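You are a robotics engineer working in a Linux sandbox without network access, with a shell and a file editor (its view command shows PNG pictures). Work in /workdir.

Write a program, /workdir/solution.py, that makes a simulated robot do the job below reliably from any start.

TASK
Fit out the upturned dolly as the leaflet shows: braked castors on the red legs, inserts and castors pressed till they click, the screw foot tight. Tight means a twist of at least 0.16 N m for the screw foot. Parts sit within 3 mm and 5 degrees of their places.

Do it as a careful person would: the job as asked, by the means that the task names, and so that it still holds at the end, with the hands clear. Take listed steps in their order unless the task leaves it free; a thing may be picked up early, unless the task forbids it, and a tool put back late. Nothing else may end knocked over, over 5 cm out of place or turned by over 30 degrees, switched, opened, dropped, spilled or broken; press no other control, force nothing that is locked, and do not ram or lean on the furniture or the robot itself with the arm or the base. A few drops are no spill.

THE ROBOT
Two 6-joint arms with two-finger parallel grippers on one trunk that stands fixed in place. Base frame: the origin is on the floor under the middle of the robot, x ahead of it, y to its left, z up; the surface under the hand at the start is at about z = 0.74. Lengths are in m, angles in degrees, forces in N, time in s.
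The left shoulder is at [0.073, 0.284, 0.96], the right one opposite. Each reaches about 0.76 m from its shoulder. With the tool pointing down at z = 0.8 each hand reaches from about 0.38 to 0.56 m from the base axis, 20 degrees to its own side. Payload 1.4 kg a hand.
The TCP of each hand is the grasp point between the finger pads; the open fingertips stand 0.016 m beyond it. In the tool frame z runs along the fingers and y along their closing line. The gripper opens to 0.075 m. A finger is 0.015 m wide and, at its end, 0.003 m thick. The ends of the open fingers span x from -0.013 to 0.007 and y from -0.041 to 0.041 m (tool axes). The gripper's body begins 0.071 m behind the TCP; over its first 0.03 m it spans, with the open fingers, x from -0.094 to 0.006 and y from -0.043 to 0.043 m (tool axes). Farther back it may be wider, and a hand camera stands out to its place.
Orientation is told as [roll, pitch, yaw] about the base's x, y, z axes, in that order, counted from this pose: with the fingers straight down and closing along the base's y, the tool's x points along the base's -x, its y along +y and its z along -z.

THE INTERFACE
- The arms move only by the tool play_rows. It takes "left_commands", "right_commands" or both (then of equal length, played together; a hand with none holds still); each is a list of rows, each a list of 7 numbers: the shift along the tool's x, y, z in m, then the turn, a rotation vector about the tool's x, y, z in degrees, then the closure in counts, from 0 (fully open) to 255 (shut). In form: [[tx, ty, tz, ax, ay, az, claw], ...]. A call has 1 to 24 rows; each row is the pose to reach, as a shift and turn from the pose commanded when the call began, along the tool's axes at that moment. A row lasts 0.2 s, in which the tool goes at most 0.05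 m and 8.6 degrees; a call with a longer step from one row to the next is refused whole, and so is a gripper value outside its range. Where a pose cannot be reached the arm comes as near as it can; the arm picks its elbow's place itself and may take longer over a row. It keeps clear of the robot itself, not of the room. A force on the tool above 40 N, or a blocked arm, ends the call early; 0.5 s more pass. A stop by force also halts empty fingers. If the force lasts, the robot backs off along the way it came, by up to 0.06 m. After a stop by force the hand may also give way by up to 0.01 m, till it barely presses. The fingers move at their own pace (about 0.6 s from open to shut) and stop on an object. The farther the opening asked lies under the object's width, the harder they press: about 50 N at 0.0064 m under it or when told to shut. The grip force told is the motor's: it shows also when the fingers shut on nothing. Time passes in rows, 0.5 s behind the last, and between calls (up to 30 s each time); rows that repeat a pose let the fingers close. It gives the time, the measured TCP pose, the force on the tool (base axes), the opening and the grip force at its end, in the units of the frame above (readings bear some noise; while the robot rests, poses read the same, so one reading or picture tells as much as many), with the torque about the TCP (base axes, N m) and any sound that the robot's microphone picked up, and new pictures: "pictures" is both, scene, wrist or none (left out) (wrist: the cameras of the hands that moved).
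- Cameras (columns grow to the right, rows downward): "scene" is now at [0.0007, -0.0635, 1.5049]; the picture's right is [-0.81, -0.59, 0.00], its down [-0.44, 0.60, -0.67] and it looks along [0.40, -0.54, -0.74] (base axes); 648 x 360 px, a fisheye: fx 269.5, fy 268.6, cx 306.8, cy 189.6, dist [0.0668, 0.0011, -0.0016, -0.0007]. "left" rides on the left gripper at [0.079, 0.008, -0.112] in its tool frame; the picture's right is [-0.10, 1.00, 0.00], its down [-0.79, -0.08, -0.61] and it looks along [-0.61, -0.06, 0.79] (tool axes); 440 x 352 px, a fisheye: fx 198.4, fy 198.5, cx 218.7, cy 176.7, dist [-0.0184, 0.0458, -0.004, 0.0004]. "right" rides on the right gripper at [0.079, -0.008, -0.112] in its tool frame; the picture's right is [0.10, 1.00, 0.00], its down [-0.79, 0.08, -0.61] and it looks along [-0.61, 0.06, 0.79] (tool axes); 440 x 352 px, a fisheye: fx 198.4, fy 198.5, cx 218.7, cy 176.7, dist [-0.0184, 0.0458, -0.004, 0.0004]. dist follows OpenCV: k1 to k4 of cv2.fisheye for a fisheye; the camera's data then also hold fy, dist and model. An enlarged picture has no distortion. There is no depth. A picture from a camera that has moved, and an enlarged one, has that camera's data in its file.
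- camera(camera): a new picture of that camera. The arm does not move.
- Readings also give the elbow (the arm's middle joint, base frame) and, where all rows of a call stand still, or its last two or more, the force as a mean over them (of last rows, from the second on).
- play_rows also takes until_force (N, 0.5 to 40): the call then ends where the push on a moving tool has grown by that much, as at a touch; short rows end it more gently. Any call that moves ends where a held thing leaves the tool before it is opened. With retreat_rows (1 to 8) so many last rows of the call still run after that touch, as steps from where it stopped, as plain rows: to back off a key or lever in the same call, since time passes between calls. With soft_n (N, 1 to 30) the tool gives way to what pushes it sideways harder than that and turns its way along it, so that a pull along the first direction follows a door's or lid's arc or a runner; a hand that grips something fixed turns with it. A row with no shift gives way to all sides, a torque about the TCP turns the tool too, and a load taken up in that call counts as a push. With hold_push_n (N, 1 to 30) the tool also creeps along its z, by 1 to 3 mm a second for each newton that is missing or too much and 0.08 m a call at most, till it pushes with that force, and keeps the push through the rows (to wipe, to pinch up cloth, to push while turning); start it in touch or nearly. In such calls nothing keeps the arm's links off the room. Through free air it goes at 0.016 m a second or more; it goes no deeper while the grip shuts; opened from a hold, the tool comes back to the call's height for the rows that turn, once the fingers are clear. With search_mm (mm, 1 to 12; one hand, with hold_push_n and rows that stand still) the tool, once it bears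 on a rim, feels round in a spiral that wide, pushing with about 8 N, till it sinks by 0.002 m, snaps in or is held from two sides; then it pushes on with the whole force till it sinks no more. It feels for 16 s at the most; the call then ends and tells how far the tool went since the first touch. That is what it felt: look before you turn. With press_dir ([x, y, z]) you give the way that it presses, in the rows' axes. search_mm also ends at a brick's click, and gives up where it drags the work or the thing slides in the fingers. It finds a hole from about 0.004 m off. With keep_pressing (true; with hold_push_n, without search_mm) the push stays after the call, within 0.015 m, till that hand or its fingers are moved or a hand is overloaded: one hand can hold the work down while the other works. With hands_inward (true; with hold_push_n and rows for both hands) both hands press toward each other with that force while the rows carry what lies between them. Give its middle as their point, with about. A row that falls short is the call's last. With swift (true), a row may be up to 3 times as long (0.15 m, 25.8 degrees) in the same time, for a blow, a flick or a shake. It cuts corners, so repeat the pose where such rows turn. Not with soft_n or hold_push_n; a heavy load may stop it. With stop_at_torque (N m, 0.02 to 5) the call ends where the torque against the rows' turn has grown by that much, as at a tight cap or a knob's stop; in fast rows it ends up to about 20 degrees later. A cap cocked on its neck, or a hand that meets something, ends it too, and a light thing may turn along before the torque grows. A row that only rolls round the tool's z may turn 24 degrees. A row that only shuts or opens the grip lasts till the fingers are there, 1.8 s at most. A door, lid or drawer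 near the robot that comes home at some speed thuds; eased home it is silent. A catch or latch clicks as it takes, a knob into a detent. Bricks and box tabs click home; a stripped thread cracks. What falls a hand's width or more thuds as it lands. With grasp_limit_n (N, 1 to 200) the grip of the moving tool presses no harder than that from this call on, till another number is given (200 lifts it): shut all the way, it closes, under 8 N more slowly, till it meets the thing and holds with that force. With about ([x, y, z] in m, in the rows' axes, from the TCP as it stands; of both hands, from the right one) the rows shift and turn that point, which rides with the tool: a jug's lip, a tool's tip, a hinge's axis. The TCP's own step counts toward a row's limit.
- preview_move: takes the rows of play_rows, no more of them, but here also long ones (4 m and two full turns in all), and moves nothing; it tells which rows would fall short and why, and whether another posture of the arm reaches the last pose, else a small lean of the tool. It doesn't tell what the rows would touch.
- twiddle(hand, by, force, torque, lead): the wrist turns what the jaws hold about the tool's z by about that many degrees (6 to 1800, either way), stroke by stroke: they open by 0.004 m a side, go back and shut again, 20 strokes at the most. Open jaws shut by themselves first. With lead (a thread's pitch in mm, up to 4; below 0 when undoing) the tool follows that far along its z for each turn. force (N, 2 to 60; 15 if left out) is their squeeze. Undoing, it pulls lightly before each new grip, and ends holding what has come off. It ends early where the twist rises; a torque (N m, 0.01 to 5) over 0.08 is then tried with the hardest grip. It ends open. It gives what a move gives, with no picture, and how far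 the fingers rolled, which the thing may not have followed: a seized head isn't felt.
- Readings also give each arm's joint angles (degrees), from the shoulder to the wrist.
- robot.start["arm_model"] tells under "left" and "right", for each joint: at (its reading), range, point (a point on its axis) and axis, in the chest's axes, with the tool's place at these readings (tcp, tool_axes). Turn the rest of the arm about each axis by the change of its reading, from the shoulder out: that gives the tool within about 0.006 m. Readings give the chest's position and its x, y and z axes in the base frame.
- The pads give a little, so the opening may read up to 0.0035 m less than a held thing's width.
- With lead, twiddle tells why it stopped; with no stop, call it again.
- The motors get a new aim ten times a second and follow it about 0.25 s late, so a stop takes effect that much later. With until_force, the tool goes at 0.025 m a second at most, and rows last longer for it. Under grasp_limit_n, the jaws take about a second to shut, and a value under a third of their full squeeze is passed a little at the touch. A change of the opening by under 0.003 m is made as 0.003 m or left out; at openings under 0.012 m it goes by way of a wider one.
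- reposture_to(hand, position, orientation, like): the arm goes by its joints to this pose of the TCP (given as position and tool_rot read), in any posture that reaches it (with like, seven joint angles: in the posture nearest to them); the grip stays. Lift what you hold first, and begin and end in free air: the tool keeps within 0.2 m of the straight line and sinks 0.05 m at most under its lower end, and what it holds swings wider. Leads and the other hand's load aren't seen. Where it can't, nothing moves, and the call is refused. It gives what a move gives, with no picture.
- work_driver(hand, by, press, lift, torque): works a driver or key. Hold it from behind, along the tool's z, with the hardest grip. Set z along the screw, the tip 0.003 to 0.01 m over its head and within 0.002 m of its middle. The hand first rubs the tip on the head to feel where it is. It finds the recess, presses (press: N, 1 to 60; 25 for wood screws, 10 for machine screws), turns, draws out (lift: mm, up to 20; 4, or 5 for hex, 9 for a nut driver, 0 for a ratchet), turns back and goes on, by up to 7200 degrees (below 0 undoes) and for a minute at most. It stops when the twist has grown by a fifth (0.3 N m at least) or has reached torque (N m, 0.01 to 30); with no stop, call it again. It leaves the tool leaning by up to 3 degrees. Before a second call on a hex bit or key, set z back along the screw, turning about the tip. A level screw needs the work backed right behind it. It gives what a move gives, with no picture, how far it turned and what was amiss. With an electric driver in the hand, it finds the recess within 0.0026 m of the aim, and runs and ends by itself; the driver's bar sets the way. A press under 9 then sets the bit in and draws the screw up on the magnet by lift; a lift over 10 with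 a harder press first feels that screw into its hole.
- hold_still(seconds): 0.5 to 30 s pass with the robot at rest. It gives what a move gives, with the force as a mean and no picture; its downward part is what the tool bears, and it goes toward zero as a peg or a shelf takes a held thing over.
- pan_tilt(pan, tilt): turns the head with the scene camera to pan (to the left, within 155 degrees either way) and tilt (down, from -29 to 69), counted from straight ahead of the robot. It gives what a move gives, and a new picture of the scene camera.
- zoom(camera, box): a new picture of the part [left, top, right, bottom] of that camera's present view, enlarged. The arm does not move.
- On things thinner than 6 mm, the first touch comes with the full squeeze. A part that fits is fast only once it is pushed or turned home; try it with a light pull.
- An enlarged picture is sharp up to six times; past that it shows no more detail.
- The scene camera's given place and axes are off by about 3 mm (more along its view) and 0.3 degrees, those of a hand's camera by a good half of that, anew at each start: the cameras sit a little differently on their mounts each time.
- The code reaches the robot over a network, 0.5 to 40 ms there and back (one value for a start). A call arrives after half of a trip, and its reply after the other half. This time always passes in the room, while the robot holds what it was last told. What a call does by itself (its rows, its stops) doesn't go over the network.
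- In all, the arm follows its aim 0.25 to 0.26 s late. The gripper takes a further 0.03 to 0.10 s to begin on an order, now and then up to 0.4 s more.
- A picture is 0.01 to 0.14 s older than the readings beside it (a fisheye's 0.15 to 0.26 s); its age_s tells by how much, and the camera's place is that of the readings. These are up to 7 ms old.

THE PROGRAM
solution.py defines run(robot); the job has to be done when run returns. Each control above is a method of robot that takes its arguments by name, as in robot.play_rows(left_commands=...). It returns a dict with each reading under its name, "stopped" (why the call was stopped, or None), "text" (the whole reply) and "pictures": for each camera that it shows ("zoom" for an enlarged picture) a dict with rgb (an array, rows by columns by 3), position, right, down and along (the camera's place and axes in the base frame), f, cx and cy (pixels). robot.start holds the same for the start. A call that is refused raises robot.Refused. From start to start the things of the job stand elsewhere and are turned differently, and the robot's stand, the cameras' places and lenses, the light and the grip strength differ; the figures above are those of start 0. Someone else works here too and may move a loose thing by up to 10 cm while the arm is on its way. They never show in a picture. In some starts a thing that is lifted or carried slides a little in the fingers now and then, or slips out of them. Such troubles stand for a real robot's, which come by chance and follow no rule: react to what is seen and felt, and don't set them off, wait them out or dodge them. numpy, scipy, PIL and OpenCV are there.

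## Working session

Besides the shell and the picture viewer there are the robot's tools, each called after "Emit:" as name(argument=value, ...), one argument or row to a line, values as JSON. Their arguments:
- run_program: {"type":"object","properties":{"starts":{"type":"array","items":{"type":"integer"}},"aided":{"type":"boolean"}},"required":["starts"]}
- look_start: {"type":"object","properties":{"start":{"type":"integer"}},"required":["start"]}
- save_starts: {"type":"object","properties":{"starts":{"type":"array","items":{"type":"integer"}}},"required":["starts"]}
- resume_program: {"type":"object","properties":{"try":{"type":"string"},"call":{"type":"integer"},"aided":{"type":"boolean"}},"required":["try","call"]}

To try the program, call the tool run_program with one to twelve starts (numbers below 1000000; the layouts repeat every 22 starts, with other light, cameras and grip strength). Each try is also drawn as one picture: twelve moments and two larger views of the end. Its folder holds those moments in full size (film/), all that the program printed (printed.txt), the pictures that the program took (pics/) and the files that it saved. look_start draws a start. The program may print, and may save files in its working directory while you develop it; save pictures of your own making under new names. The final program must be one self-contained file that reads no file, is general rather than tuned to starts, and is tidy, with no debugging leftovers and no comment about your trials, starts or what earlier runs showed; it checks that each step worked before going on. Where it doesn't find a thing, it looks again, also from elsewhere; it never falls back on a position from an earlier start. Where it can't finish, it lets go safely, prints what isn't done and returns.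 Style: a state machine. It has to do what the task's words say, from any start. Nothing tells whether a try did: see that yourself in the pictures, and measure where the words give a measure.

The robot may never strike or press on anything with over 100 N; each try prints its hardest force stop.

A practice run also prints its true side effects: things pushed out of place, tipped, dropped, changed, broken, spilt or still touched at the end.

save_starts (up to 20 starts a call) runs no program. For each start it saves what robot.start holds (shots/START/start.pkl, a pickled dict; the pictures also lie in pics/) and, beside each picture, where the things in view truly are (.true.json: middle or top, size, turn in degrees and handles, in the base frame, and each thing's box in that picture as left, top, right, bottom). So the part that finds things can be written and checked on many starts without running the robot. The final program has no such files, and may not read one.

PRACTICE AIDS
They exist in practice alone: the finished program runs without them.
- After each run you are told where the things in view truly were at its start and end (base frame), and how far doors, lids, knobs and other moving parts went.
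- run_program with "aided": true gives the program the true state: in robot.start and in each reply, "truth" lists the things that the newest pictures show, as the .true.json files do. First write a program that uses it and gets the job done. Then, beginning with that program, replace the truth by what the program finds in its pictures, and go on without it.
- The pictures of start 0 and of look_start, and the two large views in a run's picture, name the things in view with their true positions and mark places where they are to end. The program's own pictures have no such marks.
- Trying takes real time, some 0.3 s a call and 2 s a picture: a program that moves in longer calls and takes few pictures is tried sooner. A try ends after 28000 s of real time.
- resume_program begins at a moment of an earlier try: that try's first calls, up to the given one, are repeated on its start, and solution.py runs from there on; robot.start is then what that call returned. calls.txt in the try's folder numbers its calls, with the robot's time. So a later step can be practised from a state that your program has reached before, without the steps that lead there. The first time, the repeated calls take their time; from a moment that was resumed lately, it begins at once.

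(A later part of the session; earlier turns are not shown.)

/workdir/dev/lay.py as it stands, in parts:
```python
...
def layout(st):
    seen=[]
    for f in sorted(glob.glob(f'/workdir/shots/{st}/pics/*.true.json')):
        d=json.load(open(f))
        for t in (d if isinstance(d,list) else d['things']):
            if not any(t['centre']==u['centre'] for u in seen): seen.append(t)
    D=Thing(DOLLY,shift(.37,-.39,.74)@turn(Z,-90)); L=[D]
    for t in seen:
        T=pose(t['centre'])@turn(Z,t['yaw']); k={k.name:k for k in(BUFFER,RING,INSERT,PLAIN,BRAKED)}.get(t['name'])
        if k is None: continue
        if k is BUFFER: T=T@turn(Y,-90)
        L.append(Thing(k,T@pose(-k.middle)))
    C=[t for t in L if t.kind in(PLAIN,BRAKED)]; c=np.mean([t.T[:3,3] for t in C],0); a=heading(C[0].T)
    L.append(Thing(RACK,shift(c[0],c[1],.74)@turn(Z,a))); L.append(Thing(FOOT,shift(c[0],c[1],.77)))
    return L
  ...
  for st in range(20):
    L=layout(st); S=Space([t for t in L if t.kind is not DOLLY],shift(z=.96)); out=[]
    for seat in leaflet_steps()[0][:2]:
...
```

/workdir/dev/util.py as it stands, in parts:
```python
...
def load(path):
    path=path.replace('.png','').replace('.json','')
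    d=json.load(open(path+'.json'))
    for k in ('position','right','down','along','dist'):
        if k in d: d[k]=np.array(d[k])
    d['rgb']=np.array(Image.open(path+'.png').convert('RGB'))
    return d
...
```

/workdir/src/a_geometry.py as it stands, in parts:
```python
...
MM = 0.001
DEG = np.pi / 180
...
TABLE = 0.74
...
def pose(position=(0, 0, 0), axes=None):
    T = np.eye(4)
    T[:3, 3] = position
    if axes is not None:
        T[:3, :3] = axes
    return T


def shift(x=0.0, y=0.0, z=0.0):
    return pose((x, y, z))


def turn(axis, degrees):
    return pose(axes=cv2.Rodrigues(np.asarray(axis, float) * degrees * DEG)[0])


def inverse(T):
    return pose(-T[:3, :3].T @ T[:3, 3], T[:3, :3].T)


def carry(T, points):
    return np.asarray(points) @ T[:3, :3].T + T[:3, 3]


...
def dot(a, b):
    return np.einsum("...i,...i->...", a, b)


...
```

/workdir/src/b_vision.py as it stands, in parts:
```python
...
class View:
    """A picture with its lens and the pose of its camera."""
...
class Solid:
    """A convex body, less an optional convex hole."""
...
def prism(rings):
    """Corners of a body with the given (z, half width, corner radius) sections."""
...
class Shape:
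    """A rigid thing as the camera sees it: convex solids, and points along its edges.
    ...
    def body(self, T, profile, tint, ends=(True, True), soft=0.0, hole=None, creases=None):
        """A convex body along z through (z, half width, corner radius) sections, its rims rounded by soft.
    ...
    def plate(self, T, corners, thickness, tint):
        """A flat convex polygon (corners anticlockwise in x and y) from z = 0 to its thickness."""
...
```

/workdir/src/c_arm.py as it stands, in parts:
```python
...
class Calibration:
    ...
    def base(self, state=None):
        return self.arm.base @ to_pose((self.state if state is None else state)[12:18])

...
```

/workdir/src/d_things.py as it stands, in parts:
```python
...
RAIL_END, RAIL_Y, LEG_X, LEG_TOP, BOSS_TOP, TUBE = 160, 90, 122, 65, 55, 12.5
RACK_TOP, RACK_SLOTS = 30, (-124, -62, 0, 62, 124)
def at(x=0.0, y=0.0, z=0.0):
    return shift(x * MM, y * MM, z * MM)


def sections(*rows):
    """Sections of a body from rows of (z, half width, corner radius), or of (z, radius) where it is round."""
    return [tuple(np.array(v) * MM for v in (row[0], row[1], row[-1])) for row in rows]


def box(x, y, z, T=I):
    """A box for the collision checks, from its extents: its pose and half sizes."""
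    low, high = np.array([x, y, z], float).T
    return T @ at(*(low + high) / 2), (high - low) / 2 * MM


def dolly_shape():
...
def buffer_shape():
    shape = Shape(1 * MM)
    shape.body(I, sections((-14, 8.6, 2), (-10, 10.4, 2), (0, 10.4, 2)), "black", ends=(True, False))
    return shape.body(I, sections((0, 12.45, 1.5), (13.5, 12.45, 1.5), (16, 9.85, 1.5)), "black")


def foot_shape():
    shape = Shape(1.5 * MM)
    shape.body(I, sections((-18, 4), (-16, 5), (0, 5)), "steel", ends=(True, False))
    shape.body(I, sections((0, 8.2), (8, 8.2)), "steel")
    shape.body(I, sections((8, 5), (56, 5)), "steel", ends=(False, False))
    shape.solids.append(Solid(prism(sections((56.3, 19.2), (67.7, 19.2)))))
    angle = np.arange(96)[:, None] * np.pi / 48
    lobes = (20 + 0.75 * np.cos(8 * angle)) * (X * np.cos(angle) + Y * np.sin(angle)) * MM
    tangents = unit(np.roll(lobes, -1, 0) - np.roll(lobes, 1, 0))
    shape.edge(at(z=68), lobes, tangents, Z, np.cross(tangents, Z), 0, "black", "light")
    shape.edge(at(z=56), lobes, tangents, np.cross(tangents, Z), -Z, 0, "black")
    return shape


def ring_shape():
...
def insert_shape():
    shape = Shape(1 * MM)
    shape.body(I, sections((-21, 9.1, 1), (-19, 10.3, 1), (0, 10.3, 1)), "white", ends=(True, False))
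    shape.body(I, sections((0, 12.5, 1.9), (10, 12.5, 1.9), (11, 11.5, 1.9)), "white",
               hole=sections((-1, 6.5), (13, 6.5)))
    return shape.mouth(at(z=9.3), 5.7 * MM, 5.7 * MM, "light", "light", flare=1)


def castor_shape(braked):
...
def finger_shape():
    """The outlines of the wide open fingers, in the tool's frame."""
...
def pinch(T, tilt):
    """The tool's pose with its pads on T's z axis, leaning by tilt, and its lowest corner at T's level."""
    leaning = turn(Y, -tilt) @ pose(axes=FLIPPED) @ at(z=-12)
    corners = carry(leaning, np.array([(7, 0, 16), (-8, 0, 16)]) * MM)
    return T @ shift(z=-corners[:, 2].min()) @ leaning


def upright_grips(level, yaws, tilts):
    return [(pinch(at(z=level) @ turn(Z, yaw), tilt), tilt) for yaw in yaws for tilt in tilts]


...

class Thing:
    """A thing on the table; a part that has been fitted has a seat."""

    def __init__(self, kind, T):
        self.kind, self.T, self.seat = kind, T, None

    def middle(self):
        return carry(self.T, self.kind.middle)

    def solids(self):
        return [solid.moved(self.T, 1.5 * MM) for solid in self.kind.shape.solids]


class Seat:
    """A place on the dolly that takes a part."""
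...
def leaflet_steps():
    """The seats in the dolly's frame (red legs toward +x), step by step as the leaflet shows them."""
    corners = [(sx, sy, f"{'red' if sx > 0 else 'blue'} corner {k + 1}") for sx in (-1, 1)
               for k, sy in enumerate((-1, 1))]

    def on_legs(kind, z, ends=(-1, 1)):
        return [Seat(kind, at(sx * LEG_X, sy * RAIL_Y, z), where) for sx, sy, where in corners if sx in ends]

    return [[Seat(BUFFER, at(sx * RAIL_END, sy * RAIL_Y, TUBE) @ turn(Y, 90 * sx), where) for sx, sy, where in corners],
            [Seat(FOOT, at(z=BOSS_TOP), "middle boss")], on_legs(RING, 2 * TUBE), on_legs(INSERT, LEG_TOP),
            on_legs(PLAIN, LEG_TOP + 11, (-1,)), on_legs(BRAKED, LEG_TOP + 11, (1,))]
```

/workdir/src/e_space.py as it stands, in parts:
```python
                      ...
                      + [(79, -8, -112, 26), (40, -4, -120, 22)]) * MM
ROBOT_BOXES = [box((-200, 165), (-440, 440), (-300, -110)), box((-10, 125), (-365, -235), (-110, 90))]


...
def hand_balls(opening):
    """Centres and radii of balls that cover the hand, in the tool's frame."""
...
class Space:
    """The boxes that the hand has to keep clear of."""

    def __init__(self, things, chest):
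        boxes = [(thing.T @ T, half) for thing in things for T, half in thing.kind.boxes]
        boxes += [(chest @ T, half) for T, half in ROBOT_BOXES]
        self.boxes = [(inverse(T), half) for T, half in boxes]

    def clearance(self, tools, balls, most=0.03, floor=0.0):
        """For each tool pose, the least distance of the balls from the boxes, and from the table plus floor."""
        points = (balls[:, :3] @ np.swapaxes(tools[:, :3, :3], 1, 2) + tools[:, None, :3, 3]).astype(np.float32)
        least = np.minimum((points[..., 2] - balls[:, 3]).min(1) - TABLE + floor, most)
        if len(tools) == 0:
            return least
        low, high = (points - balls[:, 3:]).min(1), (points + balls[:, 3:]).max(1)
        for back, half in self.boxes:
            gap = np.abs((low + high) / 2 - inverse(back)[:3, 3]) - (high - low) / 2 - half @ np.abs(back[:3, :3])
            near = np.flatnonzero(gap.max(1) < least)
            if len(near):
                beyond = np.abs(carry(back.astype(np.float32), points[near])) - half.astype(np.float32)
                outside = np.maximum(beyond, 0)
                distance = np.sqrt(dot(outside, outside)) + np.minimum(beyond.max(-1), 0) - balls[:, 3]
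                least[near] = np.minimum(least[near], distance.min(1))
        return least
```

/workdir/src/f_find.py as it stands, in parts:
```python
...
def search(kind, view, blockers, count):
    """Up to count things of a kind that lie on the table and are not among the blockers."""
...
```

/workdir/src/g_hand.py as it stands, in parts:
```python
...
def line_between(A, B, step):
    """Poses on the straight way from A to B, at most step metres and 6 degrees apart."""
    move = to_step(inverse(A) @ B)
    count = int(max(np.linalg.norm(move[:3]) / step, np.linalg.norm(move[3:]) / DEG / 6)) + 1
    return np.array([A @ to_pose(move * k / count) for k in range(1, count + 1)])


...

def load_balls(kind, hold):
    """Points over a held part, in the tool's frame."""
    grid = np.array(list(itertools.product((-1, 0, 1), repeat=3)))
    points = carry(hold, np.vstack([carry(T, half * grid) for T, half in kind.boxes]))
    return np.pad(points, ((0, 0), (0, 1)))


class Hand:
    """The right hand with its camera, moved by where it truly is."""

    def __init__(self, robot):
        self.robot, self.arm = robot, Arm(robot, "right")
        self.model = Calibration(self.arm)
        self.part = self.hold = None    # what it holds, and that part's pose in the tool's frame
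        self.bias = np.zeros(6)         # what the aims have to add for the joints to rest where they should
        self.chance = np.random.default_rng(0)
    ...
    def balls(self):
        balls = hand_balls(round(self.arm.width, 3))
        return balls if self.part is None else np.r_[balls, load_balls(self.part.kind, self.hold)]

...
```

Emit:
run_program(
  starts=[1],
)

```text
start 1: the program ran to its end; ended at 269 s after 155 calls; force stops 0; side effects: none; picture: runs/027_start1/film.png
truly, at the start (base frame, m): end buffer middle [0.246, -0.753, 0.752], turned -110.0 degrees; bumper ring middle [0.236, -0.017, 0.748], turned -85.0 degrees; end buffer middle [0.301, -0.751, 0.752], turned 83.0 degrees; bumper ring middle [0.317, 0.023, 0.748], turned -83.0 degrees; end buffer middle [0.469, -0.767, 0.752], turned -92.0 degrees; bumper ring middle [0.424, 0.024, 0.748], turned -108.0 degrees; end buffer middle [0.475, -0.719, 0.752], turned 83.0 degrees; bumper ring middle [0.538, -0.011, 0.748], turned -83.0 degrees; leg insert middle [0.216, -0.692, 0.756], turned -112.0 degrees; plain castor middle [0.296, -0.13, 0.792], turned -87.0 degrees; leg insert middle [0.294, -0.626, 0.756], turned -125.0 degrees; plain castor middle [0.482, -0.122, 0.792], turned -87.0 degrees; leg insert middle [0.477, -0.652, 0.756], turned -99.0 degrees; braked castor middle [0.359, -0.131, 0.792], turned -87.0 degrees; leg insert middle [0.378, -0.71, 0.756], turned -59.0 degrees; braked castor middle [0.544, -0.122, 0.792], turned -87.0 degrees
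truly, at the end (base frame, m): end buffer middle [0.246, -0.753, 0.752], turned -110.0 degrees; bumper ring middle [0.236, -0.017, 0.748], turned -85.0 degrees; end buffer middle [0.301, -0.751, 0.752], turned 83.0 degrees; bumper ring middle [0.317, 0.023, 0.748], turned -83.0 degrees; end buffer middle [0.469, -0.767, 0.752], turned -92.0 degrees; bumper ring middle [0.279, -0.511, 0.773], turned -180.0 degrees; end buffer middle [0.475, -0.719, 0.752], turned 83.0 degrees; bumper ring middle [0.538, -0.011, 0.748], turned -83.0 degrees; leg insert middle [0.216, -0.692, 0.756], turned -112.0 degrees; plain castor middle [0.296, -0.13, 0.792], turned -87.0 degrees; leg insert middle [0.28, -0.512, 0.799], turned -90.0 degrees; plain castor middle [0.482, -0.122, 0.792], turned -87.0 degrees; leg insert middle [0.477, -0.652, 0.756], turned -99.0 degrees; braked castor middle [0.28, -0.526, 0.838], turned -89.0 degrees; leg insert middle [0.378, -0.71, 0.756], turned -59.0 degrees; braked castor middle [0.544, -0.122, 0.792], turned -87.0 degrees
3  0.22] [-1.    0.15 -1.05]
 dolly 257 0.86 [-0.43  0.06 -0.32  0.22 -0.03 -0.05]
 held 122 0.9 [-0.84  0.   16.38] [0.16 0.21 0.05] [ 0.45 -0.15 -0.48]
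before [ 0.17  0.04 25.06  0.15  0.07 -0.04] [ 0.03  0.   -0.2   0.19  0.01 -0.11] 2.9000000000000057
in 22 [ 0.47 -0.07 22.35  0.15  0.46  0.06] [-0.5 -1.   1.5] []
in 17 [ 0.32 -0.08 17.87  0.05  0.36 -0.04] [-3.9  3.   0.1] []
in 10 [ 0.82  0.23 11.75 -0.16 -0.42  0.16] [ 3.  -2.  -0.9] []
in 0 [ 0.45  0.81  0.86 -0.05  0.26 -0.14] [-1.2  0.5  1.3] []
6 pressed 0.68 5.4 [] rest 0.76 pulled 8.48 [ 2.1 -1.6 -1.3] []
12 pressed 0.07 10.7 [] rest 0.65 pulled 7.56 [ 1.4 -0.9 -0.7] []
20 pressed -0.49 18.3 [] rest 0.86 pulled 6.98 [ 1.5 -0.5 -0.8] []
28 pressed -1.92 25.0 [] rest 1.04 pulled 8.25 [ 3.6 -4.  -0.7] []
 dolly 148 0.74 [-0.02  0.22 -0.38  0.03  0.1  -0.  ]
  seated 124 1.0 [-0.13  0.09 -0.44 -1.32 -0.06 -0.16]
top 5 [ 1.79 -0.48  1.27] [ 2.7 -3.5  5.5] []
top 10 [ 1.67 -0.46  0.39] [ 3.2 -2.1 10.6] []
TEXT 171.9 ['heard: snap']
top 15 [ 1.58  0.14 -1.  ] [ 1.9 -1.  15.6] ['heard: snap']
top 20 [ 1.08 -0.59 -1.52] [ 1.3  0.8 19.8] []
top 25 [ 1.68  0.02 -2.01] [ 0.  -0.2 23.9] []
top 30 [-0.01  1.3  -3.23] [ 0.3 -1.7 26. ] []
top 35 [-0.55  2.87 -6.56] [-0.4 -0.2 30.8] []
0 pressed -0.62 -0.4 [] rest -0.84 pulled 0.23 [ 2.  -0.9 -4.7] []
 dolly 141 0.71 [-0.18  0.28 -0.05 -0.02  0.16  0.12]
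  seated 21 1.0 [ 0.06 -0.13 -0.51  0.23 -0.32  0.11]
 look braked castor 0.7581699346405228 [-2.27  2.28  6.51]
 at [-0.27  0.1   0.01 -0.26  0.11  0.12]
 width 0.049 59.2 [ 0.23 -0.18  0.02 -0.26  0.31  0.02]
 held 182 0.72 [-0.96 13.95 47.14] [0.08 0.18 0.37] [-0.49 -0.31  0.1 ]
 dolly 223 0.82 [-0.26  0.47  0.09  0.1   0.03 -0.08]
 held 179 0.7 [-0.78 13.89 47.12] [0.07 0.25 0.73] [ 0.18 -0.07 -0.03]
before [-0.21  0.06 25.29 -0.03  0.07  0.28] [-0.19 -0.38 -0.03  0.24 -0.01  0.  ] 7.900000000000006
in 23 [-0.73 -1.13 23.42  0.17  0.46 -0.32] [-2.4  1.8 -1.3] []
in 18 [-0.61 -0.39 18.28 -0.13  0.16 -0.22] [-1.5  0.  -1.3] []
in 11 [ 0.97 -0.7  11.13 -0.13 -0.43 -0.11] [ 1.  -1.  -0.5] []
in 0 [ 1.16 -0.34  1.55 -0.23 -0.63 -0.01] [ 3.7 -2.6 -0.2] []
6 pressed 0.34 6.2 [] rest 1.15 pulled 7.13 [ 5.1 -3.  -2.4] []
12 pressed -0.16 10.2 [] rest 1.03 pulled 5.75 [ 0.9 -1.2 -2.1] []
TEXT 259.4 ['heard: snap']
20 pressed -2.06 18.7 ['heard: snap'] rest -0.58 pulled 0.21 [ 0.5  2.7 -7.4] []
 dolly 185 0.79 [ 0.36  0.66  0.01  0.02 -0.13  0.08]
  seated 215 0.7049180327868853 [ 0.15 -0.08 -0.44 -0.64 -0.48  0.45]
```

```bash
cd /workdir; python - <<'E'
s=open('src/d_things.py').read()
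a=s.index('def upright_grips'); b=s.index('class Thing:')
new='''def upright_grips(level, yaws, tilts, width, T=I):
    """Grips as (pose of the tool in the part's frame, width between the pads)."""
    return [(T @ pinch(at(z=level) @ turn(Z, yaw), tilt), width) for yaw in yaws for tilt in tilts]


def buffer_grips():
    """By the sides of the head, the fingers' straight edge just behind the shoulder; or any way, to turn it round."""
    grips = []
    for side in SQUARE:
        lying = turn(Z, side) @ turn(Y, -90)
        for tilt in (-20, -10, 0, 10, 20, 30, 40):
            grip = pinch(at(z=-9 + max(tilt, 0) / 4), tilt)
            (x0, _, z0), (x1, _, z1) = carry(grip, np.array([(7, 0, 16), (7, 0, -20)]) * MM)
            edge = min(x0, np.interp(TUBE * MM, (z0, z1), (x0, x1)))
            grips.append((lying @ shift(2.5 * MM - edge) @ grip, 25))
        for x, yaws, width in ((6, (0,), 25), (8, (180,), 25), (1, (90, 270), 30)):
            grips += upright_grips(-8, yaws, (0, 15, 30, 40, 47), width, lying @ at(x))
    return grips


class Kind:
    """A sort of thing: its looks, its bulk, and for a part how it lies, is held and goes in."""

    def __init__(self, name, shape, colour, boxes, rests=(I,), turns=(0,), grips=(), depth=0, squeeze=200,
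                 soft=False, clicks=False, likeness=0.55):
        self.name, self.shape, self.colour, self.boxes, self.rests = name, shape, colour, boxes, rests
        self.turns = np.array([turn(Z, angle) for angle in turns])
        self.grips, self.widths = np.array([g[0] for g in grips]), np.array([g[1] for g in grips]) * MM
        self.depth, self.squeeze, self.soft, self.clicks, self.likeness = depth * MM, squeeze, soft, clicks, likeness
        grid = np.array(list(itertools.product((-1, 0, 1), repeat=3)))
        self.points = np.vstack([carry(T, half * grid) for T, half in boxes])
        self.middle = (self.points.min(0) + self.points.max(0)) / 2
        self.radius = np.linalg.norm(self.points - self.middle, axis=1).max()

    def balls(self, T=I):
        return np.pad(carry(T, self.points), ((0, 0), (0, 1)))


def castor_kind(name, braked):
    boxes = [box((-5, 5), (-5, 5), (-22, 0)), box((-18, 18), (-18, 18), (0, 12)), box((-13, 24), (-15, 15), (12, 49)),
             box((-10, 39), (-9, 9), (32, 52)), box((-3, 31), (-9, 9), (20, 66))]
    return Kind(name, castor_shape(braked), "grey", boxes + [box((18, 46), (-11, 11), (9, 19))] * braked, rests=[],
                grips=upright_grips(31, (90, 270), (-15, 0, 15, 30, 45), 50, at(14.3)), depth=22, clicks=True)


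SQUARE = (0, 90, 180, 270)
WIDE = (-TUBE, TUBE)
DOLLY = Kind("dolly", dolly_shape(), "blue",
             [box((-RAIL_END, RAIL_END), WIDE, (0, 25), at(y=y)) for y in (-RAIL_Y, RAIL_Y)]
             + [box(WIDE, (-RAIL_Y, RAIL_Y), (0, 25), at(x)) for x in (-75, 0, 75)]
             + [box(WIDE, WIDE, (0, LEG_TOP), at(x, y)) for x in (-LEG_X, LEG_X) for y in (-RAIL_Y, RAIL_Y)]
             + [box((-11, 11), (-11, 11), (0, BOSS_TOP))],
             grips=[g for x in (-75, 75) for g in upright_grips(7, (90, 270), (0,), 25, at(x))])
RACK = Kind("rack", Shape(4 * MM).body(I, sections((0, (33, 153), 0.5), (RACK_TOP, (33, 153), 0.5)), "wood"), "wood",
            [box((-33, 33), (-153, 153), (0, RACK_TOP))], turns=(0, 180), likeness=0.33)
LEAFLET = Kind("leaflet", Shape(8 * MM).plate(turn(Y, -60), np.array([(0, -210), (297, -210), (297, 210), (0, 210)]) * MM,
                                              0.5 * MM, "white"), "white",
               [box((0, 297), (-210, 210), (-30, 2), turn(Y, -60))])
BUFFER = Kind("end buffer", buffer_shape(), "black", [box(WIDE, WIDE, (0, 16)), box((-10, 10), (-10, 10), (-14, 0))],
              rests=[at(z=TUBE) @ turn(Y, 90)], turns=SQUARE, grips=buffer_grips(), depth=14, squeeze=20, soft=True)
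FOOT = Kind("screw foot", foot_shape(), "black",
            [box((-5, 5), (-5, 5), (-20, 0)), box((-8, 8), (-8, 8), (0, 54)), box((-19, 19), (-19, 19), (54, 66))],
            rests=[], turns=range(0, 360, 45), grips=upright_grips(50, range(0, 360, 45), (0,), 42), depth=20,
            squeeze=20)
RING = Kind("bumper ring", ring_shape(), "yellow",
            [box((-26, 26), (-11, 11), (0, 16), turn(Z, angle)) for angle in (0, 45, 90, 135)], turns=SQUARE,
            grips=upright_grips(3, range(0, 360, 15), (0, 15, 30, 40), 56), depth=40, squeeze=7, soft=True)
INSERT = Kind("leg insert", insert_shape(), "white", [box(WIDE, WIDE, (0, 11)), box((-10, 10), (-10, 10), (-21, 0))],
              rests=[at(z=21)], turns=SQUARE, grips=upright_grips(4.5, SQUARE, (-15, 0, 15, 30, 45), 25), depth=21,
              clicks=True)
PLAIN, BRAKED = castor_kind("plain castor", False), castor_kind("braked castor", True)
PARTS = (BUFFER, FOOT, RING, INSERT, PLAIN, BRAKED)
FINGERS = finger_shape()


'''
s=s[:a]+new+s[b:]
s=s.replace('''    shape.body(I, sections((-18, 4), (-16, 5), (0, 5)), "steel", ends=(True, False))
    shape.body(I, sections((0, 8.2), (8, 8.2)), "steel")
    shape.body(I, sections((8, 5), (56, 5)), "steel", ends=(False, False))
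    shape.solids.append(Solid(prism(sections((56.3, 19.2), (67.7, 19.2)))))''','''    shape.body(I, sections((-20, 4), (-18, 5), (0, 5)), "steel", ends=(True, False))
    shape.body(I, sections((0, 8.2), (6, 8.2)), "steel")
    shape.body(I, sections((6, 5), (54, 5)), "steel", ends=(False, False))
    shape.solids.append(Solid(prism(sections((54.3, 19.2), (65.7, 19.2)))))''').replace("at(z=68), lobes","at(z=66), lobes").replace("at(z=56), lobes","at(z=54), lobes")
s=s.replace('''    return [[Seat(BUFFER, at(sx * RAIL_END, sy * RAIL_Y, TUBE) @ turn(Y, 90 * sx), where) for sx, sy, where in corners],
            [Seat(FOOT, at(z=BOSS_TOP), "middle boss")], on_legs(RING, 2 * TUBE), on_legs(INSERT, LEG_TOP),
            on_legs(PLAIN, LEG_TOP + 11, (-1,)), on_legs(BRAKED, LEG_TOP + 11, (1,))]''','''    def in_rails(end):
        return [Seat(BUFFER, at(sx * RAIL_END, sy * RAIL_Y, TUBE) @ turn(Y, 90 * sx), where)
                for sx, sy, where in corners if sx == end]

    return [in_rails(1), in_rails(-1), [Seat(FOOT, at(z=BOSS_TOP), "middle boss")], on_legs(RING, 2 * TUBE),
            on_legs(INSERT, LEG_TOP), on_legs(PLAIN, LEG_TOP + 11, (-1,)), on_legs(BRAKED, LEG_TOP + 11, (1,))]''')
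open('src/d_things.py','w').write(s)

s=open('src/e_space.py').read()
s=s.replace('''    def __init__(self, things, chest):
        boxes = [(thing.T @ T, half) for thing in things for T, half in thing.kind.boxes]
        boxes += [(chest @ T, half) for T, half in ROBOT_BOXES]
        self.boxes = [(inverse(T), half) for T, half in boxes]

    def clearance(self, tools, balls, most=0.03, floor=0.0):
        """For each tool pose, the least distance of the balls from the boxes, and from the table plus floor."""
        points = (balls[:, :3] @ np.swapaxes(tools[:, :3, :3], 1, 2) + tools[:, None, :3, 3]).astype(np.float32)
        least = np.minimum((points[..., 2] - balls[:, 3]).min(1) - TABLE + floor, most)
        if len(tools) == 0:
            return least
        low, high = (points - balls[:, 3:]).min(1), (points + balls[:, 3:]).max(1)
        for back, half in self.boxes:
            gap = np.abs((low + high) / 2 - inverse(back)[:3, 3]) - (high - low) / 2 - half @ np.abs(back[:3, :3])
            near = np.flatnonzero(gap.max(1) < least)
            if len(near):
                beyond = np.abs(carry(back.astype(np.float32), points[near])) - half.astype(np.float32)
                outside = np.maximum(beyond, 0)
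                distance = np.sqrt(dot(outside, outside)) + np.minimum(beyond.max(-1), 0) - balls[:, 3]
                least[near] = np.minimum(least[near], distance.min(1))
        return least
''','''    def __init__(self, things, table=True):
        boxes = [(thing.T @ T, half) for thing in things for T, half in thing.kind.boxes]
        self.boxes = [(inverse(T).astype(np.float32), half.astype(np.float32)) for T, half in boxes]
        self.middles = np.array([T[:3, 3] for T, _ in boxes]).reshape(-1, 3)
        self.extents = np.array([np.abs(T[:3, :3]) @ half for T, half in boxes]).reshape(-1, 3)
        self.floor = TABLE if table else 0.0

    def clearance(self, poses, balls, most=0.02):
        """For each pose, the least distance from the boxes and the table of balls that ride with it."""
        points = (balls[:, :3] @ np.swapaxes(poses[:, :3, :3], 1, 2) + poses[:, None, :3, 3]).astype(np.float32)
        low, high = (points - balls[:, 3:]).min(1)[:, None], (points + balls[:, 3:]).max(1)[:, None]
        least = np.minimum(low[:, 0, 2] - self.floor, most)
        close = (np.abs((low + high) / 2 - self.middles) - (high - low) / 2 - self.extents).max(-1) < most
        for k in np.flatnonzero(close.any(0)):
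            (back, half), near = self.boxes[k], close[:, k]
            beyond = np.abs(carry(back, points[near])) - half
            outside = np.maximum(beyond, 0)
            distance = np.sqrt(dot(outside, outside)) + np.minimum(beyond.max(-1), 0) - balls[:, 3]
            least[near] = np.minimum(least[near], distance.min(1))
        return least


class Bench:
    """What is known to stand on the table, and the seats on the dolly."""

    def __init__(self, chest):
        self.trunk, self.dolly, self.things = Thing(TRUNK, chest), None, []
        self.steps = leaflet_steps()

    def seats(self):
        return [seat for step in self.steps for seat in step]

    def of(self, kind):
        return [thing for thing in self.things if thing.kind is kind]

    def loose(self, *kinds):
        return [thing for thing in self.things if thing.kind in (kinds or PARTS) and thing.seat is None]

    def work(self):
        """The dolly with the parts that it has so far."""
        return [self.dolly] + [thing for thing in self.things if thing.seat is not None]

    def move_dolly(self, T):
        change = T @ inverse(self.dolly.T)
        for thing in self.work():
            thing.T = change @ thing.T

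    def solids(self, *but):
        return [solid for thing in self.things if thing not in but for solid in thing.solids()]

    def space(self, *but, table=True):
        return Space([thing for thing in self.things + [self.trunk] if thing not in but], table)
''')
s=s.replace('''ROBOT_BOXES = [box((-200, 165), (-440, 440), (-300, -110)), box((-10, 125), (-365, -235), (-110, 90))]
''','''TRUNK = Kind("trunk", None, None, [box((-200, 165), (-440, 440), (-300, -110)), box((-10, 125), (-365, -235), (-110, 90))])
''')
open('src/e_space.py','w').write(s)
s=open('src/g_hand.py').read()
a=s.index('def load_balls'); b=s.index('class Hand:')
s=s[:a]+s[b:]
s=s.replace("load_balls(self.part.kind, self.hold)","self.part.kind.balls(self.hold)")
open('src/g_hand.py','w').write(s)
E
cat > src/h_plan.py <<'E'


# ---------------------------------------------------------------- choosing grips and places

STAND_OFF = 0.05    # from where the hand looks at a part before it takes it
PLAY = 0.013        # by which the open fingers are wider than the part
SLIDES = (15, 25, 35, 44)    # millimetres by which the dolly may be drawn away from the rack
SIGHT = np.array([(*np.multiply((79, -8, -172), k) + (0, 0, 5), 6) for k in np.linspace(0.15, 0.7, 9)]) * MM
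LANES = Kind("lanes", None, None,
             [box((RAIL_END, RAIL_END + 70), (-26, 26), (0, 40), turn(Z, end) @ at(y=y))
              for end in (0, 180) for y in (-RAIL_Y, RAIL_Y)])
UPWARD = np.array([0.02 * Z, 0.04 * Z])


def way_out(kind, T):
    """Shifts that take a part out of its seat at T, and on to where it can be seen in the hand."""
    out = T[:3, 2] * (kind.depth + 0.007)
    return np.array([out / 2, out, out + Z * (0.006 if T[2, 2] > 0.5 else 0.045)])


class Move:
    """A part, the grip to take it by, and its goal: a seat, or else a pose on the table."""

    def __init__(self, cost, part, grip, seat=None, place=None):
        self.cost, self.part, self.seat, self.place = cost, part, seat, place
        self.grip, self.width = part.kind.grips[grip], part.kind.widths[grip]


def cheapest(moves):
    return min((move for move in moves if move and np.isfinite(move.cost)), key=lambda move: move.cost, default=None)


class Planner:
    """Weighs the ways to handle the parts as things stand; an impossible way costs infinitely much."""

    def __init__(self, hand, bench, *ignored):
        self.hand, self.bench, self.ignored = hand, bench, ignored
        self.work = Space(bench.work())

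    def effort(self, tools, widths, way, part=None):
        """The cost of taking or leaving a part with the tool at each of these poses."""
        others = self.bench.space(part, *self.bench.work(), *self.ignored, table=False)
        cost = np.full(len(tools), np.inf)
        for width in np.unique(widths):
            which = np.flatnonzero((widths == width) & (tools[:, 2, 2] < -0.63))
            poses = np.array([tools[which] @ shift(z=-back) for back in (0, 0.02, STAND_OFF)]
                             + [pose(step) @ tools[which] for step in (0 * Z, *way)])
            room = self.hand.room(poses).min(0)
            which, poses, room = which[room > 3], poses[:, room > 3], room[room > 3]
            gap, touch = np.ones((2, len(which)))
            for group, balls in ((poses[:3], hand_balls(width + PLAY)), (poses[3:], hand_balls(width))):
                tips, flat = balls[:, 2] > -0.025, group.reshape(-1, 4, 4)
                free = np.minimum(others.clearance(flat, balls), self.work.clearance(flat, balls[~tips]))
                gap = np.minimum(gap, free.reshape(group.shape[:2]).min(0))
                touch = np.minimum(touch, self.work.clearance(flat, balls[tips]).reshape(group.shape[:2]).min(0))
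            lean = np.arccos(np.minimum(-tools[which, 2, 2], 1)) / DEG
            total = lean + 1.5 * np.maximum(15 - room, 0) + 0.7 * np.maximum(12 - gap / MM, 0) ** 2
            cost[which] = np.where((gap > 2 * MM) & (touch > 1.5 * MM), total, np.inf)
        return cost

    def taking(self, part, T=None, grips=slice(None)):
        """The cost of each grip on a part where it lies, or if it lay at T."""
        tools = (part.T if T is None else T) @ part.kind.grips[grips]
        hidden_part = self.bench.space(part, *self.ignored, table=False).clearance(tools, SIGHT) < 0
        return self.effort(tools, part.kind.widths[grips], UPWARD, part) + 40 * hidden_part

    def seating(self, seat, grips, widths, part=None, dolly=None):
        """The cost of each grip at a seat, for each turn of the part that fits there."""
        kind, T = seat.kind, self.bench.dolly.T @ seat.T
        way = way_out(kind, T)
        others = self.bench.space(part, *self.bench.work(), *self.ignored, table=False)
        blocked = others.clearance(np.array([pose(step) @ T for step in way]), kind.balls()).min() < 3 * MM
        tools = (T @ kind.turns[:, None] @ grips).reshape(-1, 4, 4)
        cost = self.effort(tools, np.tile(widths, len(kind.turns)), way, part).reshape(len(kind.turns), -1)
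        return cost + (np.inf if blocked else 0)

    def fitting(self, part, seat):
        return self.seating(seat, part.kind.grips, part.kind.widths, part).min(0)

    def direct(self, part, seats):
        """The best way to take a part straight to one of the seats."""
        taking = self.taking(part)
        costs = [taking + self.fitting(part, seat) for seat in seats]
        return cheapest(Move(cost.min(), part, cost.argmin(), seat) for cost, seat in zip(costs, seats))

    def places(self, part):
        """Free places on the table, well within reach, for each the poses in which the part may be laid there."""
        dolly = self.bench.dolly.T
        spots = np.array([shift(x, y, TABLE) for x in np.arange(0.22, 0.5, 0.025) for y in np.arange(-0.76, 0.05, 0.025)])
        kept = [Thing(LANES, dolly)] + [Thing(DOLLY, dolly @ at(x)) for x in SLIDES[1::2]]
        ball = np.array([[0, 0, 0.01, part.kind.radius]])
        free = np.minimum(self.bench.space(part, table=False).clearance(spots, ball) - 0.008,
                          Space(kept, table=False).clearance(spots, ball))
        reach = np.linalg.norm(spots[:, :2, 3] - self.hand.arm.base[:2, 3], axis=1)
        rank = np.abs(reach - 0.39) - 3 * free + 0.2 * np.linalg.norm(spots[:, :3, 3] - part.middle(), axis=1)
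        rest = part.kind.rests[0]
        rest = pose(-carry(rest, part.kind.middle) * (1, 1, 0)) @ rest
        for k in np.argsort(rank)[free[np.argsort(rank)] > 0][:12]:
            yield [spots[k] @ turn(Z, yaw) @ rest for yaw in range(0, 360, 30)]

    def laying(self, part, T, grips, widths):
        """The cost of each grip for laying a part down at T, for each of its turns."""
        tools = (T @ part.kind.turns[:, None] @ grips).reshape(-1, 4, 4)
        return self.effort(tools, np.tile(widths, len(part.kind.turns)), UPWARD, part).reshape(len(part.kind.turns), -1)

    def best_place(self, part, grips, widths, costs, onward):
        """Cost, grip and pose for laying a part where it is easy to take again; onward is each grip's later cost."""
        again = np.flatnonzero(np.isfinite(onward))
        best = (np.inf, 0, None)
        for tried, poses in enumerate(self.places(part) if len(again) and len(grips) else ()):
            for T in poses:
                later = (self.taking(part, T, again) + onward[again]).min()
                if later + costs.min() < best[0]:
                    cost = self.laying(part, T, grips, widths) + costs + later
                    way, grip = np.unravel_index(cost.argmin(), cost.shape)
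                    best = min(best, (cost.min(), grip, T @ part.kind.turns[way]), key=lambda entry: entry[0])
            if tried >= 2 and np.isfinite(best[0]):
                break
        return best

    def by_the_table(self, part, seats):
        """The best way to lay a part down so that it can go to one of the seats; with no seats, just aside."""
        kind, taking = part.kind, self.taking(part)
        first = np.argsort(taking)[:min(np.isfinite(taking).sum(), 6)]
        onward = np.min([self.fitting(part, seat) for seat in seats], 0) if seats else np.zeros(len(taking))
        cost, grip, T = self.best_place(part, kind.grips[first], kind.widths[first], taking[first], onward)
        return Move(cost + 40, part, first[grip], place=T) if T is not None else None

    def best_move(self, parts, seats):
        move = cheapest(self.direct(part, seats) for part in parts)
        if move is None or move.cost > 70:
            return cheapest([move] + [self.by_the_table(part, seats) for part in parts])
        return move

    def aside(self, things, near):
        """A move that takes one of the things out of the way, the one nearest to some points first."""
        for thing in sorted(things, key=lambda t: np.linalg.norm(t.middle() - near, axis=1).min()):
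            move = self.by_the_table(thing, []) if thing.kind.rests else None
            if move is not None:
                return move
        return None


def seat_cost(planner, seats):
    return max(planner.seating(seat, seat.kind.grips, seat.kind.widths).min() for seat in seats)


def room_needed(hand, bench, seats, start):
    """Where to slide the dolly, at most to the last of SLIDES from its start, to free the seats; None if not at all."""
    here, small = bench.dolly.T, bench.loose(BUFFER, INSERT, RING)
    gone = (inverse(start) @ here)[0, 3] / MM
    options = [(seat_cost(Planner(hand, bench, *small), seats) - 15, None)]
    for x in SLIDES:
        if x > gone + 8:
            bench.move_dolly(here @ at(x - gone))
            if not in_the_way(bench, bench.dolly.T, bench.of(LEAFLET) + bench.of(RACK)):
                options.append((seat_cost(Planner(hand, bench, *small), seats) + 0.3 * x, bench.dolly.T))
    bench.move_dolly(here)
    return min(options, key=lambda option: option[0])[1]


def in_the_way(bench, goal, things):
    """The things that the dolly would run into on its way to the goal."""
    way = np.array([bench.dolly.T] + list(line_between(bench.dolly.T, goal, 0.01))) @ inverse(bench.dolly.T)
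    swept = Space([Thing(thing.kind, T @ thing.T) for T in way for thing in bench.work()], table=False)
    return [thing for thing in things if swept.clearance(thing.T[None], thing.kind.balls())[0] < 6 * MM]
E
cat > dev/p1.py <<'E'
from lay import *
class Rb: start=pickle.load(open('/workdir/shots/1/start.pkl','rb'))
H=Hand(Rb)
def full_layout(st):
    L=layout(st)
    if os.path.exists(f'/workdir/dev/truth/{st}.pkl'): L=[t for t in L if t.kind not in(BUFFER,INSERT,RING)]+[Thing({k.name:k for k in PARTS}[n],T) for n,T in pickle.load(open(f'/workdir/dev/truth/{st}.pkl','rb'))]
    for f in sorted(glob.glob(f'/workdir/shots/{st}/pics/*.true.json')):
        for t in json.load(open(f))['things']:
            if t['name']=='leaflet': print(t)
    return L
import os
for st in range(20):
    L=full_layout(st); print(st,[sum(t.kind is k for t in L) for k in PARTS])
E
cd dev; python p1.py; cat ../runs/016_start0/printed.txt | head -5; python -c "
import pickle; d=pickle.load(open('/workdir/runs/016_start0/s.pkl','rb')); print(type(d), d.keys() if isinstance(d,dict) else len(d))"; cat n8.py | head -20
```

```text
0 [4, 1, 4, 4, 2, 2]
1 [4, 1, 4, 4, 2, 2]
2 [4, 1, 4, 4, 2, 2]
3 [4, 1, 4, 4, 2, 2]
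4 [4, 1, 4, 4, 2, 2]
5 [4, 1, 4, 4, 2, 2]
6 [4, 1, 4, 4, 2, 2]
7 [4, 1, 4, 4, 2, 2]
8 [4, 1, 4, 4, 2, 2]
9 [4, 1, 4, 4, 2, 2]
10 [4, 1, 4, 4, 2, 2]
11 [4, 1, 4, 4, 2, 2]
12 [4, 1, 4, 4, 2, 2]
13 [4, 1, 4, 4, 2, 2]
14 [4, 1, 4, 4, 2, 2]
15 [4, 1, 4, 4, 2, 2]
16 [4, 1, 4, 4, 2, 2]
17 [4, 1, 4, 4, 2, 2]
18 [4, 1, 4, 4, 2, 2]
19 [4, 1, 4, 4, 2, 2]
<class 'dict'> dict_keys(['start', 'fingers', 'scene', 'cal', 'fingers2'])
from lay import *
ims=[]
for st in (0,2,6,7,9,11):
    d=pickle.load(open(f'/workdir/runs/016_start{st}/s.pkl','rb')); V=[View(p) for p in d['scene']]; L=layout(st); t0=time.time()
    W=[]; out=[]
    def bl(): return [s for t in W for s in t.solids()]
    for k,vs,n in ((DOLLY,[2],1),(LEAFLET,[0],1),(RACK,[3],1),(RING,[3],4),(INSERT,[1],4),(BUFFER,[1],4)):
        k.likeness=.35 if k is RACK else .55
        F=search(k,V[vs[0]],bl(),n); W+=F; o=[]
        for f in F:
            c=[t for t in L if t.kind is k]
            if c:
                t=min(c,key=lambda t:np.linalg.norm(t.middle()-f.middle())); a=min(apart(t.T@s,f.T)[1] for s in k.turns)
                o.append('%.2f/%d/%d'%(f.fit.share,np.linalg.norm(t.middle()-f.middle())*1e3,a))
            else: o.append('%.2f %s %d'%(f.fit.share,f.T[:2,3].round(3),heading(f.T)))
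        out.append(k.name[-6:]+' '+' '.join(o))
    print(st,'%.0fs'%(time.time()-t0),' | '.join(out))
```

```bash
cd /workdir; cat >> src/h_plan.py <<'E'


def next_move(hand, bench, seats, home):
    """The next thing to do toward filling the open seats of a step, or None; home is where the dolly first stood."""
    kind, planner = seats[0].kind, Planner(hand, bench)
    targets = np.array([(bench.dolly.T @ seat.T)[:3, 3] for seat in seats])
    if kind is BUFFER and len(seats) == 2 and seats[0].T[0, 3] < 0:
        goal = room_needed(hand, bench, seats, home)
        if goal is not None:
            obstacles = in_the_way(bench, goal, bench.loose())
            if obstacles:
                return planner.aside(obstacles, targets)
            cost = planner.taking(bench.dolly)
            return Move(cost.min(), bench.dolly, cost.argmin(), place=goal)
    parts = bench.loose(kind)
    move = planner.best_move(parts, seats)
    if move is None or move.cost > 160:
        near = np.r_[targets, [part.middle() for part in parts]]
        for thing in sorted(bench.loose(BUFFER, INSERT, RING), key=lambda t: np.linalg.norm(t.middle() - targets, axis=1).min()):
            if np.sort(np.linalg.norm(thing.middle() - near, axis=1))[int(thing in parts)] < 0.09:
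                freed = Planner(hand, bench, thing).best_move([part for part in parts if part is not thing], seats)
                if freed is not None and (move is None or freed.cost < move.cost - 60):
                    return planner.aside([thing], near) or move
    return move
E
cat > dev/p1.py <<'E'
from lay import *
import os
class Rb: start=pickle.load(open('/workdir/shots/1/start.pkl','rb'))
H=Hand(Rb)
def bench_of(st):
    L=layout(st); f=f'/tmp/leaf{st}.pkl'
    if not os.path.exists(f):
        p=pickle.load(open(f'/workdir/runs/016_start{st}/s.pkl','rb'))['scene'][0] if st<12 else pickle.load(open(f'/workdir/shots/{st}/start.pkl','rb'))['pictures']['scene']
        F=search(LEAFLET,View(p),L[0].solids(),1); pickle.dump(F[0].T if F else None,open(f,'wb'))
    T=pickle.load(open(f,'rb')); B=Bench(H.arm.chest); B.things=L+([Thing(LEAFLET,T)] if T is not None else []); B.dolly=L[0]
    return B
def lean(T): return round(np.arccos(min(1,-T[2,2]))/DEG)
if __name__=='__main__':
  for st in map(int,sys.argv[1:]):
    B=bench_of(st); home=B.dolly.T; out=[]; t0=time.time(); tm=0
    for step in B.steps:
        for n in range(14):
            seats=[s for s in step if s.part is None]
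            if not seats: break
            t1=time.time(); m=next_move(H,B,seats,home); tm=max(tm,time.time()-t1)
            if m is None: out.append('FAIL '+seats[0].kind.name+str([s.where for s in seats])); break
            tag=m.part.kind.name.split()[-1][0]+'%d/%d'%(m.cost,lean(m.part.T@m.grip))
            if m.part is B.dolly: out.append('SLIDE%d'%((inverse(home)@m.place)[0,3]*1e3)); B.move_dolly(m.place)
            elif m.seat: m.part.T=B.dolly.T@m.seat.T; m.part.seat=m.seat; m.seat.part=m.part; out.append(tag)
            else: m.part.T=m.place; out.append('('+tag+')')
        out.append('|')
    print(st,len(B.of(LEAFLET)),'%.0fs max %.1f'%(time.time()-t0,tm),' '.join(out),flush=True)
E
cd dev; sed -i 's/Space(\[t for t in L if t.kind is not DOLLY\],shift(z=.96))/Space([t for t in L if t.kind is not DOLLY])/; s/shift(c\[0\],c\[1\],.77)/shift(c[0],c[1],.772)/' lay.py; export OMP_NUM_THREADS=1 OPENBLAS_NUM_THREADS=1; (timeout 500 python p1.py 0 1 2 3 4 5 6 7 8 9 > /tmp/o1 2>&1 & timeout 500 python p1.py 10 11 12 13 14 15 16 17 18 19 > /tmp/o2 2>&1; wait); cat /tmp/o1 /tmp/o2
```

```text
Traceback (most recent call last):
  File "/workdir/dev/p1.py", line 22, in <module>
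    tag=m.part.kind.name.split()[-1][0]+'%d/%d'%(m.cost,lean(m.part.T@m.grip))
                                        ~~~~~~~^~~~~~~~~~~~~~~~~~~~~~~~~~~~~~~
OverflowError: cannot convert float infinity to integer
Traceback (most recent call last):
  File "/workdir/dev/p1.py", line 22, in <module>
    tag=m.part.kind.name.split()[-1][0]+'%d/%d'%(m.cost,lean(m.part.T@m.grip))
                                        ~~~~~~~^~~~~~~~~~~~~~~~~~~~~~~~~~~~~~~
OverflowError: cannot convert float infinity to integer
```

```bash
cd /workdir; python - <<'E'
s=open('src/h_plan.py').read()
s=s.replace('''        self.hand, self.bench, self.ignored = hand, bench, ignored
        self.work = Space(bench.work())
''','''        self.hand, self.bench, self.ignored = hand, bench, ignored
        self.spaces = functools.lru_cache(None)(self._spaces)

    def _spaces(self, part):
        """Apart from the part in hand: the dolly with its parts and the table, and all the rest."""
        work = self.bench.work()
        return Space([thing for thing in work if thing is not part]), self.bench.space(part, *work, *self.ignored, table=False)
''')
s=s.replace('''        others = self.bench.space(part, *self.bench.work(), *self.ignored, table=False)
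        cost = np.full''','''        work, others = self.spaces(part)
        cost = np.full''')
s=s.replace("self.work.clearance","work.clearance")
s=s.replace('''        hidden_part = self.bench.space(part, *self.ignored, table=False).clearance(tools, SIGHT) < 0
        return self.effort(tools, part.kind.widths[grips], UPWARD, part) + 40 * hidden_part''','''        unseen = np.any([space.clearance(tools, SIGHT) < 0 for space in self.spaces(part)], axis=0)
        return self.effort(tools, part.kind.widths[grips], UPWARD, part) + 40 * unseen''')
s=s.replace('''        others = self.bench.space(part, *self.bench.work(), *self.ignored, table=False)
        blocked = others.clearance(''','''        blocked = self.spaces(part)[1].clearance(''')
s=s.replace("part=None, dolly=None)","part=None)")
s=s.replace('''            return Move(cost.min(), bench.dolly, cost.argmin(), place=goal)''','''            return cheapest([Move(cost.min(), bench.dolly, cost.argmin(), place=goal)])''')
s=s.replace('''            which, poses, room = which[room > 3], poses[:, room > 3], room[room > 3]
''','''            which, poses, room = which[room > 3], poses[:, room > 3], room[room > 3]
            if len(which) == 0:
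                continue
''')
open('src/h_plan.py','w').write(s)
E
cd dev; export OMP_NUM_THREADS=1 OPENBLAS_NUM_THREADS=1; (timeout 500 python p1.py 0 1 2 3 4 5 6 7 8 9 > /tmp/o1 2>&1 & timeout 500 python p1.py 10 11 12 13 14 15 16 17 18 19 > /tmp/o2 2>&1; wait); cat /tmp/o1 /tmp/o2
```

```text
0 1 19s max 4.9 b20/10 (b79/0) b37/10 | SLIDE43 (b98/15) b23/10 (b143/30) b40/20 | f0/0 | r0/0 r0/0 r59/30 r61/0 | i0/0 i0/0 i0/0 i13/0 | c0/0 c2/0 | c0/0 c30/15 |
1 1 15s max 3.8 b27/10 (b91/0) b47/10 | SLIDE25 b137/40 (b174/47) b40/20 | f0/0 | r0/0 r0/0 r1/0 r59/30 | i0/0 i0/0 i8/0 i59/30 | c0/0 c11/0 | c0/0 c29/15 |
2 1 18s max 5.1 b11/0 (b40/0) b0/0 | SLIDE35 (b140/30) b40/20 FAIL end buffer['blue corner 1'] | f0/0 | r0/0 r0/0 r7/0 r59/30 | i0/0 i0/0 i16/0 i36/15 | c0/0 c2/0 | c0/0 c29/15 |
3 1 18s max 4.0 (b40/0) b0/0 b145/40 | (i40/0) SLIDE35 b79/30 (b110/15) b39/20 | f0/0 | r0/0 r0/0 r0/0 r64/30 | i0/0 i0/0 i0/0 i59/30 | c0/0 c2/0 | c0/0 c29/15 |
4 1 25s max 4.1 (b41/0) b1/0 (i70/15) (b99/30) b0/0 | SLIDE43 (b179/30) b79/30 (b202/40) b82/30 | f0/0 | r0/0 r0/0 r50/0 r59/30 | i0/0 i0/0 i0/0 i30/15 | c0/0 c2/0 | c0/0 c29/15 |
5 1 18s max 4.7 b39/20 (i40/0) (b40/0) b0/0 | SLIDE35 b80/30 (b149/15) b79/30 | f0/0 | r0/0 r0/0 r0/0 r59/30 | i0/0 i0/0 i0/0 i49/15 | c0/0 c2/0 | c0/0 c30/15 |
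6 1 21s max 4.1 b57/20 (i40/0) (b101/15) b31/0 | SLIDE25 (b111/15) b41/20 (b181/30) b81/30 | f0/0 | r0/0 r0/0 r66/30 r95/40 | i0/0 i0/0 i0/0 i59/30 | c0/0 c2/0 | c0/0 c29/15 |
7 1 16s max 3.5 b20/10 (i40/0) (b40/0) b0/0 | (b113/15) b39/20 (b146/30) b46/20 | f0/0 | r0/0 r0/0 r6/0 r59/30 | i0/0 i0/0 i0/0 i90/45 | c0/0 c29/15 | c0/0 c59/30 |
8 1 18s max 5.2 b26/10 (i40/0) b47/20 | SLIDE25 (b80/0) b40/20 (b110/15) b40/20 | f0/0 | r0/0 r0/0 r0/0 r2/0 | i0/0 i0/0 i0/0 i29/15 | c0/0 c2/0 | c0/0 c29/15 |
9 1 29s max 7.9 (b40/0) b0/0 (i70/15) b24/10 | SLIDE43 (b80/0) b39/20 (b143/30) b43/20 | f0/0 | r0/0 r0/0 r80/40 r124/40 | i0/0 i0/0 i0/0 i13/0 | c0/0 c2/0 | c0/0 c29/15 |
10 1 17s max 4.8 b33/10 (b40/0) b0/0 | SLIDE43 (b80/0) b39/20 FAIL end buffer['blue corner 2'] | f0/0 | r0/0 r0/0 r25/0 r59/30 | i0/0 i0/0 i0/0 i13/0 | c0/0 c2/0 | c0/0 c30/15 |
11 1 21s max 5.3 b20/10 (b77/0) b37/10 | SLIDE43 (b130/0) b88/30 (b197/30) b97/30 | f0/0 | r0/0 r0/0 r0/0 r59/30 | i0/0 i0/0 i0/0 i45/15 | c0/0 c2/0 | c0/0 c29/15 |
12 1 22s max 5.0 b51/20 (i40/0) (b40/0) b0/0 | SLIDE35 (b109/15) b39/20 b141/40 | f0/0 | r0/0 r0/0 r39/0 r59/30 | i0/0 i0/0 i0/0 i13/0 | c0/0 c2/0 | c0/0 c29/15 |
13 1 19s max 4.9 (i40/0) b3/0 (i69/15) (b40/0) b0/0 | SLIDE35 b130/40 (b140/30) b40/20 | f0/0 | r0/0 r0/0 r0/0 r59/30 | i0/0 i0/0 i0/0 i30/15 | c0/0 c2/0 | c0/0 c29/15 |
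14 1 15s max 3.6 b20/10 (i40/0) (b55/0) b15/0 | SLIDE43 (b95/0) b45/20 (b140/30) b40/20 | f0/0 | r0/0 r0/0 r0/0 r59/30 | i0/0 i0/0 i0/0 i59/30 | c0/0 c2/0 | c0/0 c29/15 |
15 1 18s max 3.7 b20/10 (i44/0) (b41/0) b0/0 | SLIDE35 (b139/30) b39/20 (b193/30) b79/30 | f0/0 | r0/0 r0/0 r0/0 r59/30 | i0/0 i0/0 i0/0 i29/15 | c0/0 c2/0 | c0/0 c30/15 |
16 1 18s max 4.6 b39/20 (i40/0) (b40/0) b0/0 | SLIDE43 (b60/0) b20/10 b79/30 | f0/0 | r0/0 r0/0 r26/0 r59/30 | i0/0 i0/0 i0/0 i36/15 | c0/0 c2/0 | c0/0 c29/15 |
17 1 19s max 3.9 b39/20 (i40/0) (b40/0) b0/0 | SLIDE25 (b109/15) b39/20 (b147/30) b40/20 | f0/0 | r0/0 r0/0 r0/0 r59/30 | i0/0 i0/0 i0/0 i22/0 | c0/0 c2/0 | c0/0 c30/15 |
18 1 13s max 3.5 b48/0 b58/0 | SLIDE25 (b80/0) b39/20 (b167/30) b42/20 | f0/0 | r0/0 r0/0 r0/0 r42/15 | i0/0 i0/0 i0/0 i59/30 | c0/0 c2/0 | c0/0 c29/15 |
19 1 20s max 4.8 (i40/0) b48/20 (i40/0) b49/10 | SLIDE43 (b60/0) b20/10 (b123/30) b23/10 | f0/0 | r0/0 r0/0 r0/0 r80/40 | i0/0 i0/0 i0/0 i29/15 | c0/0 c3/0 | c0/0 c30/15 |
```

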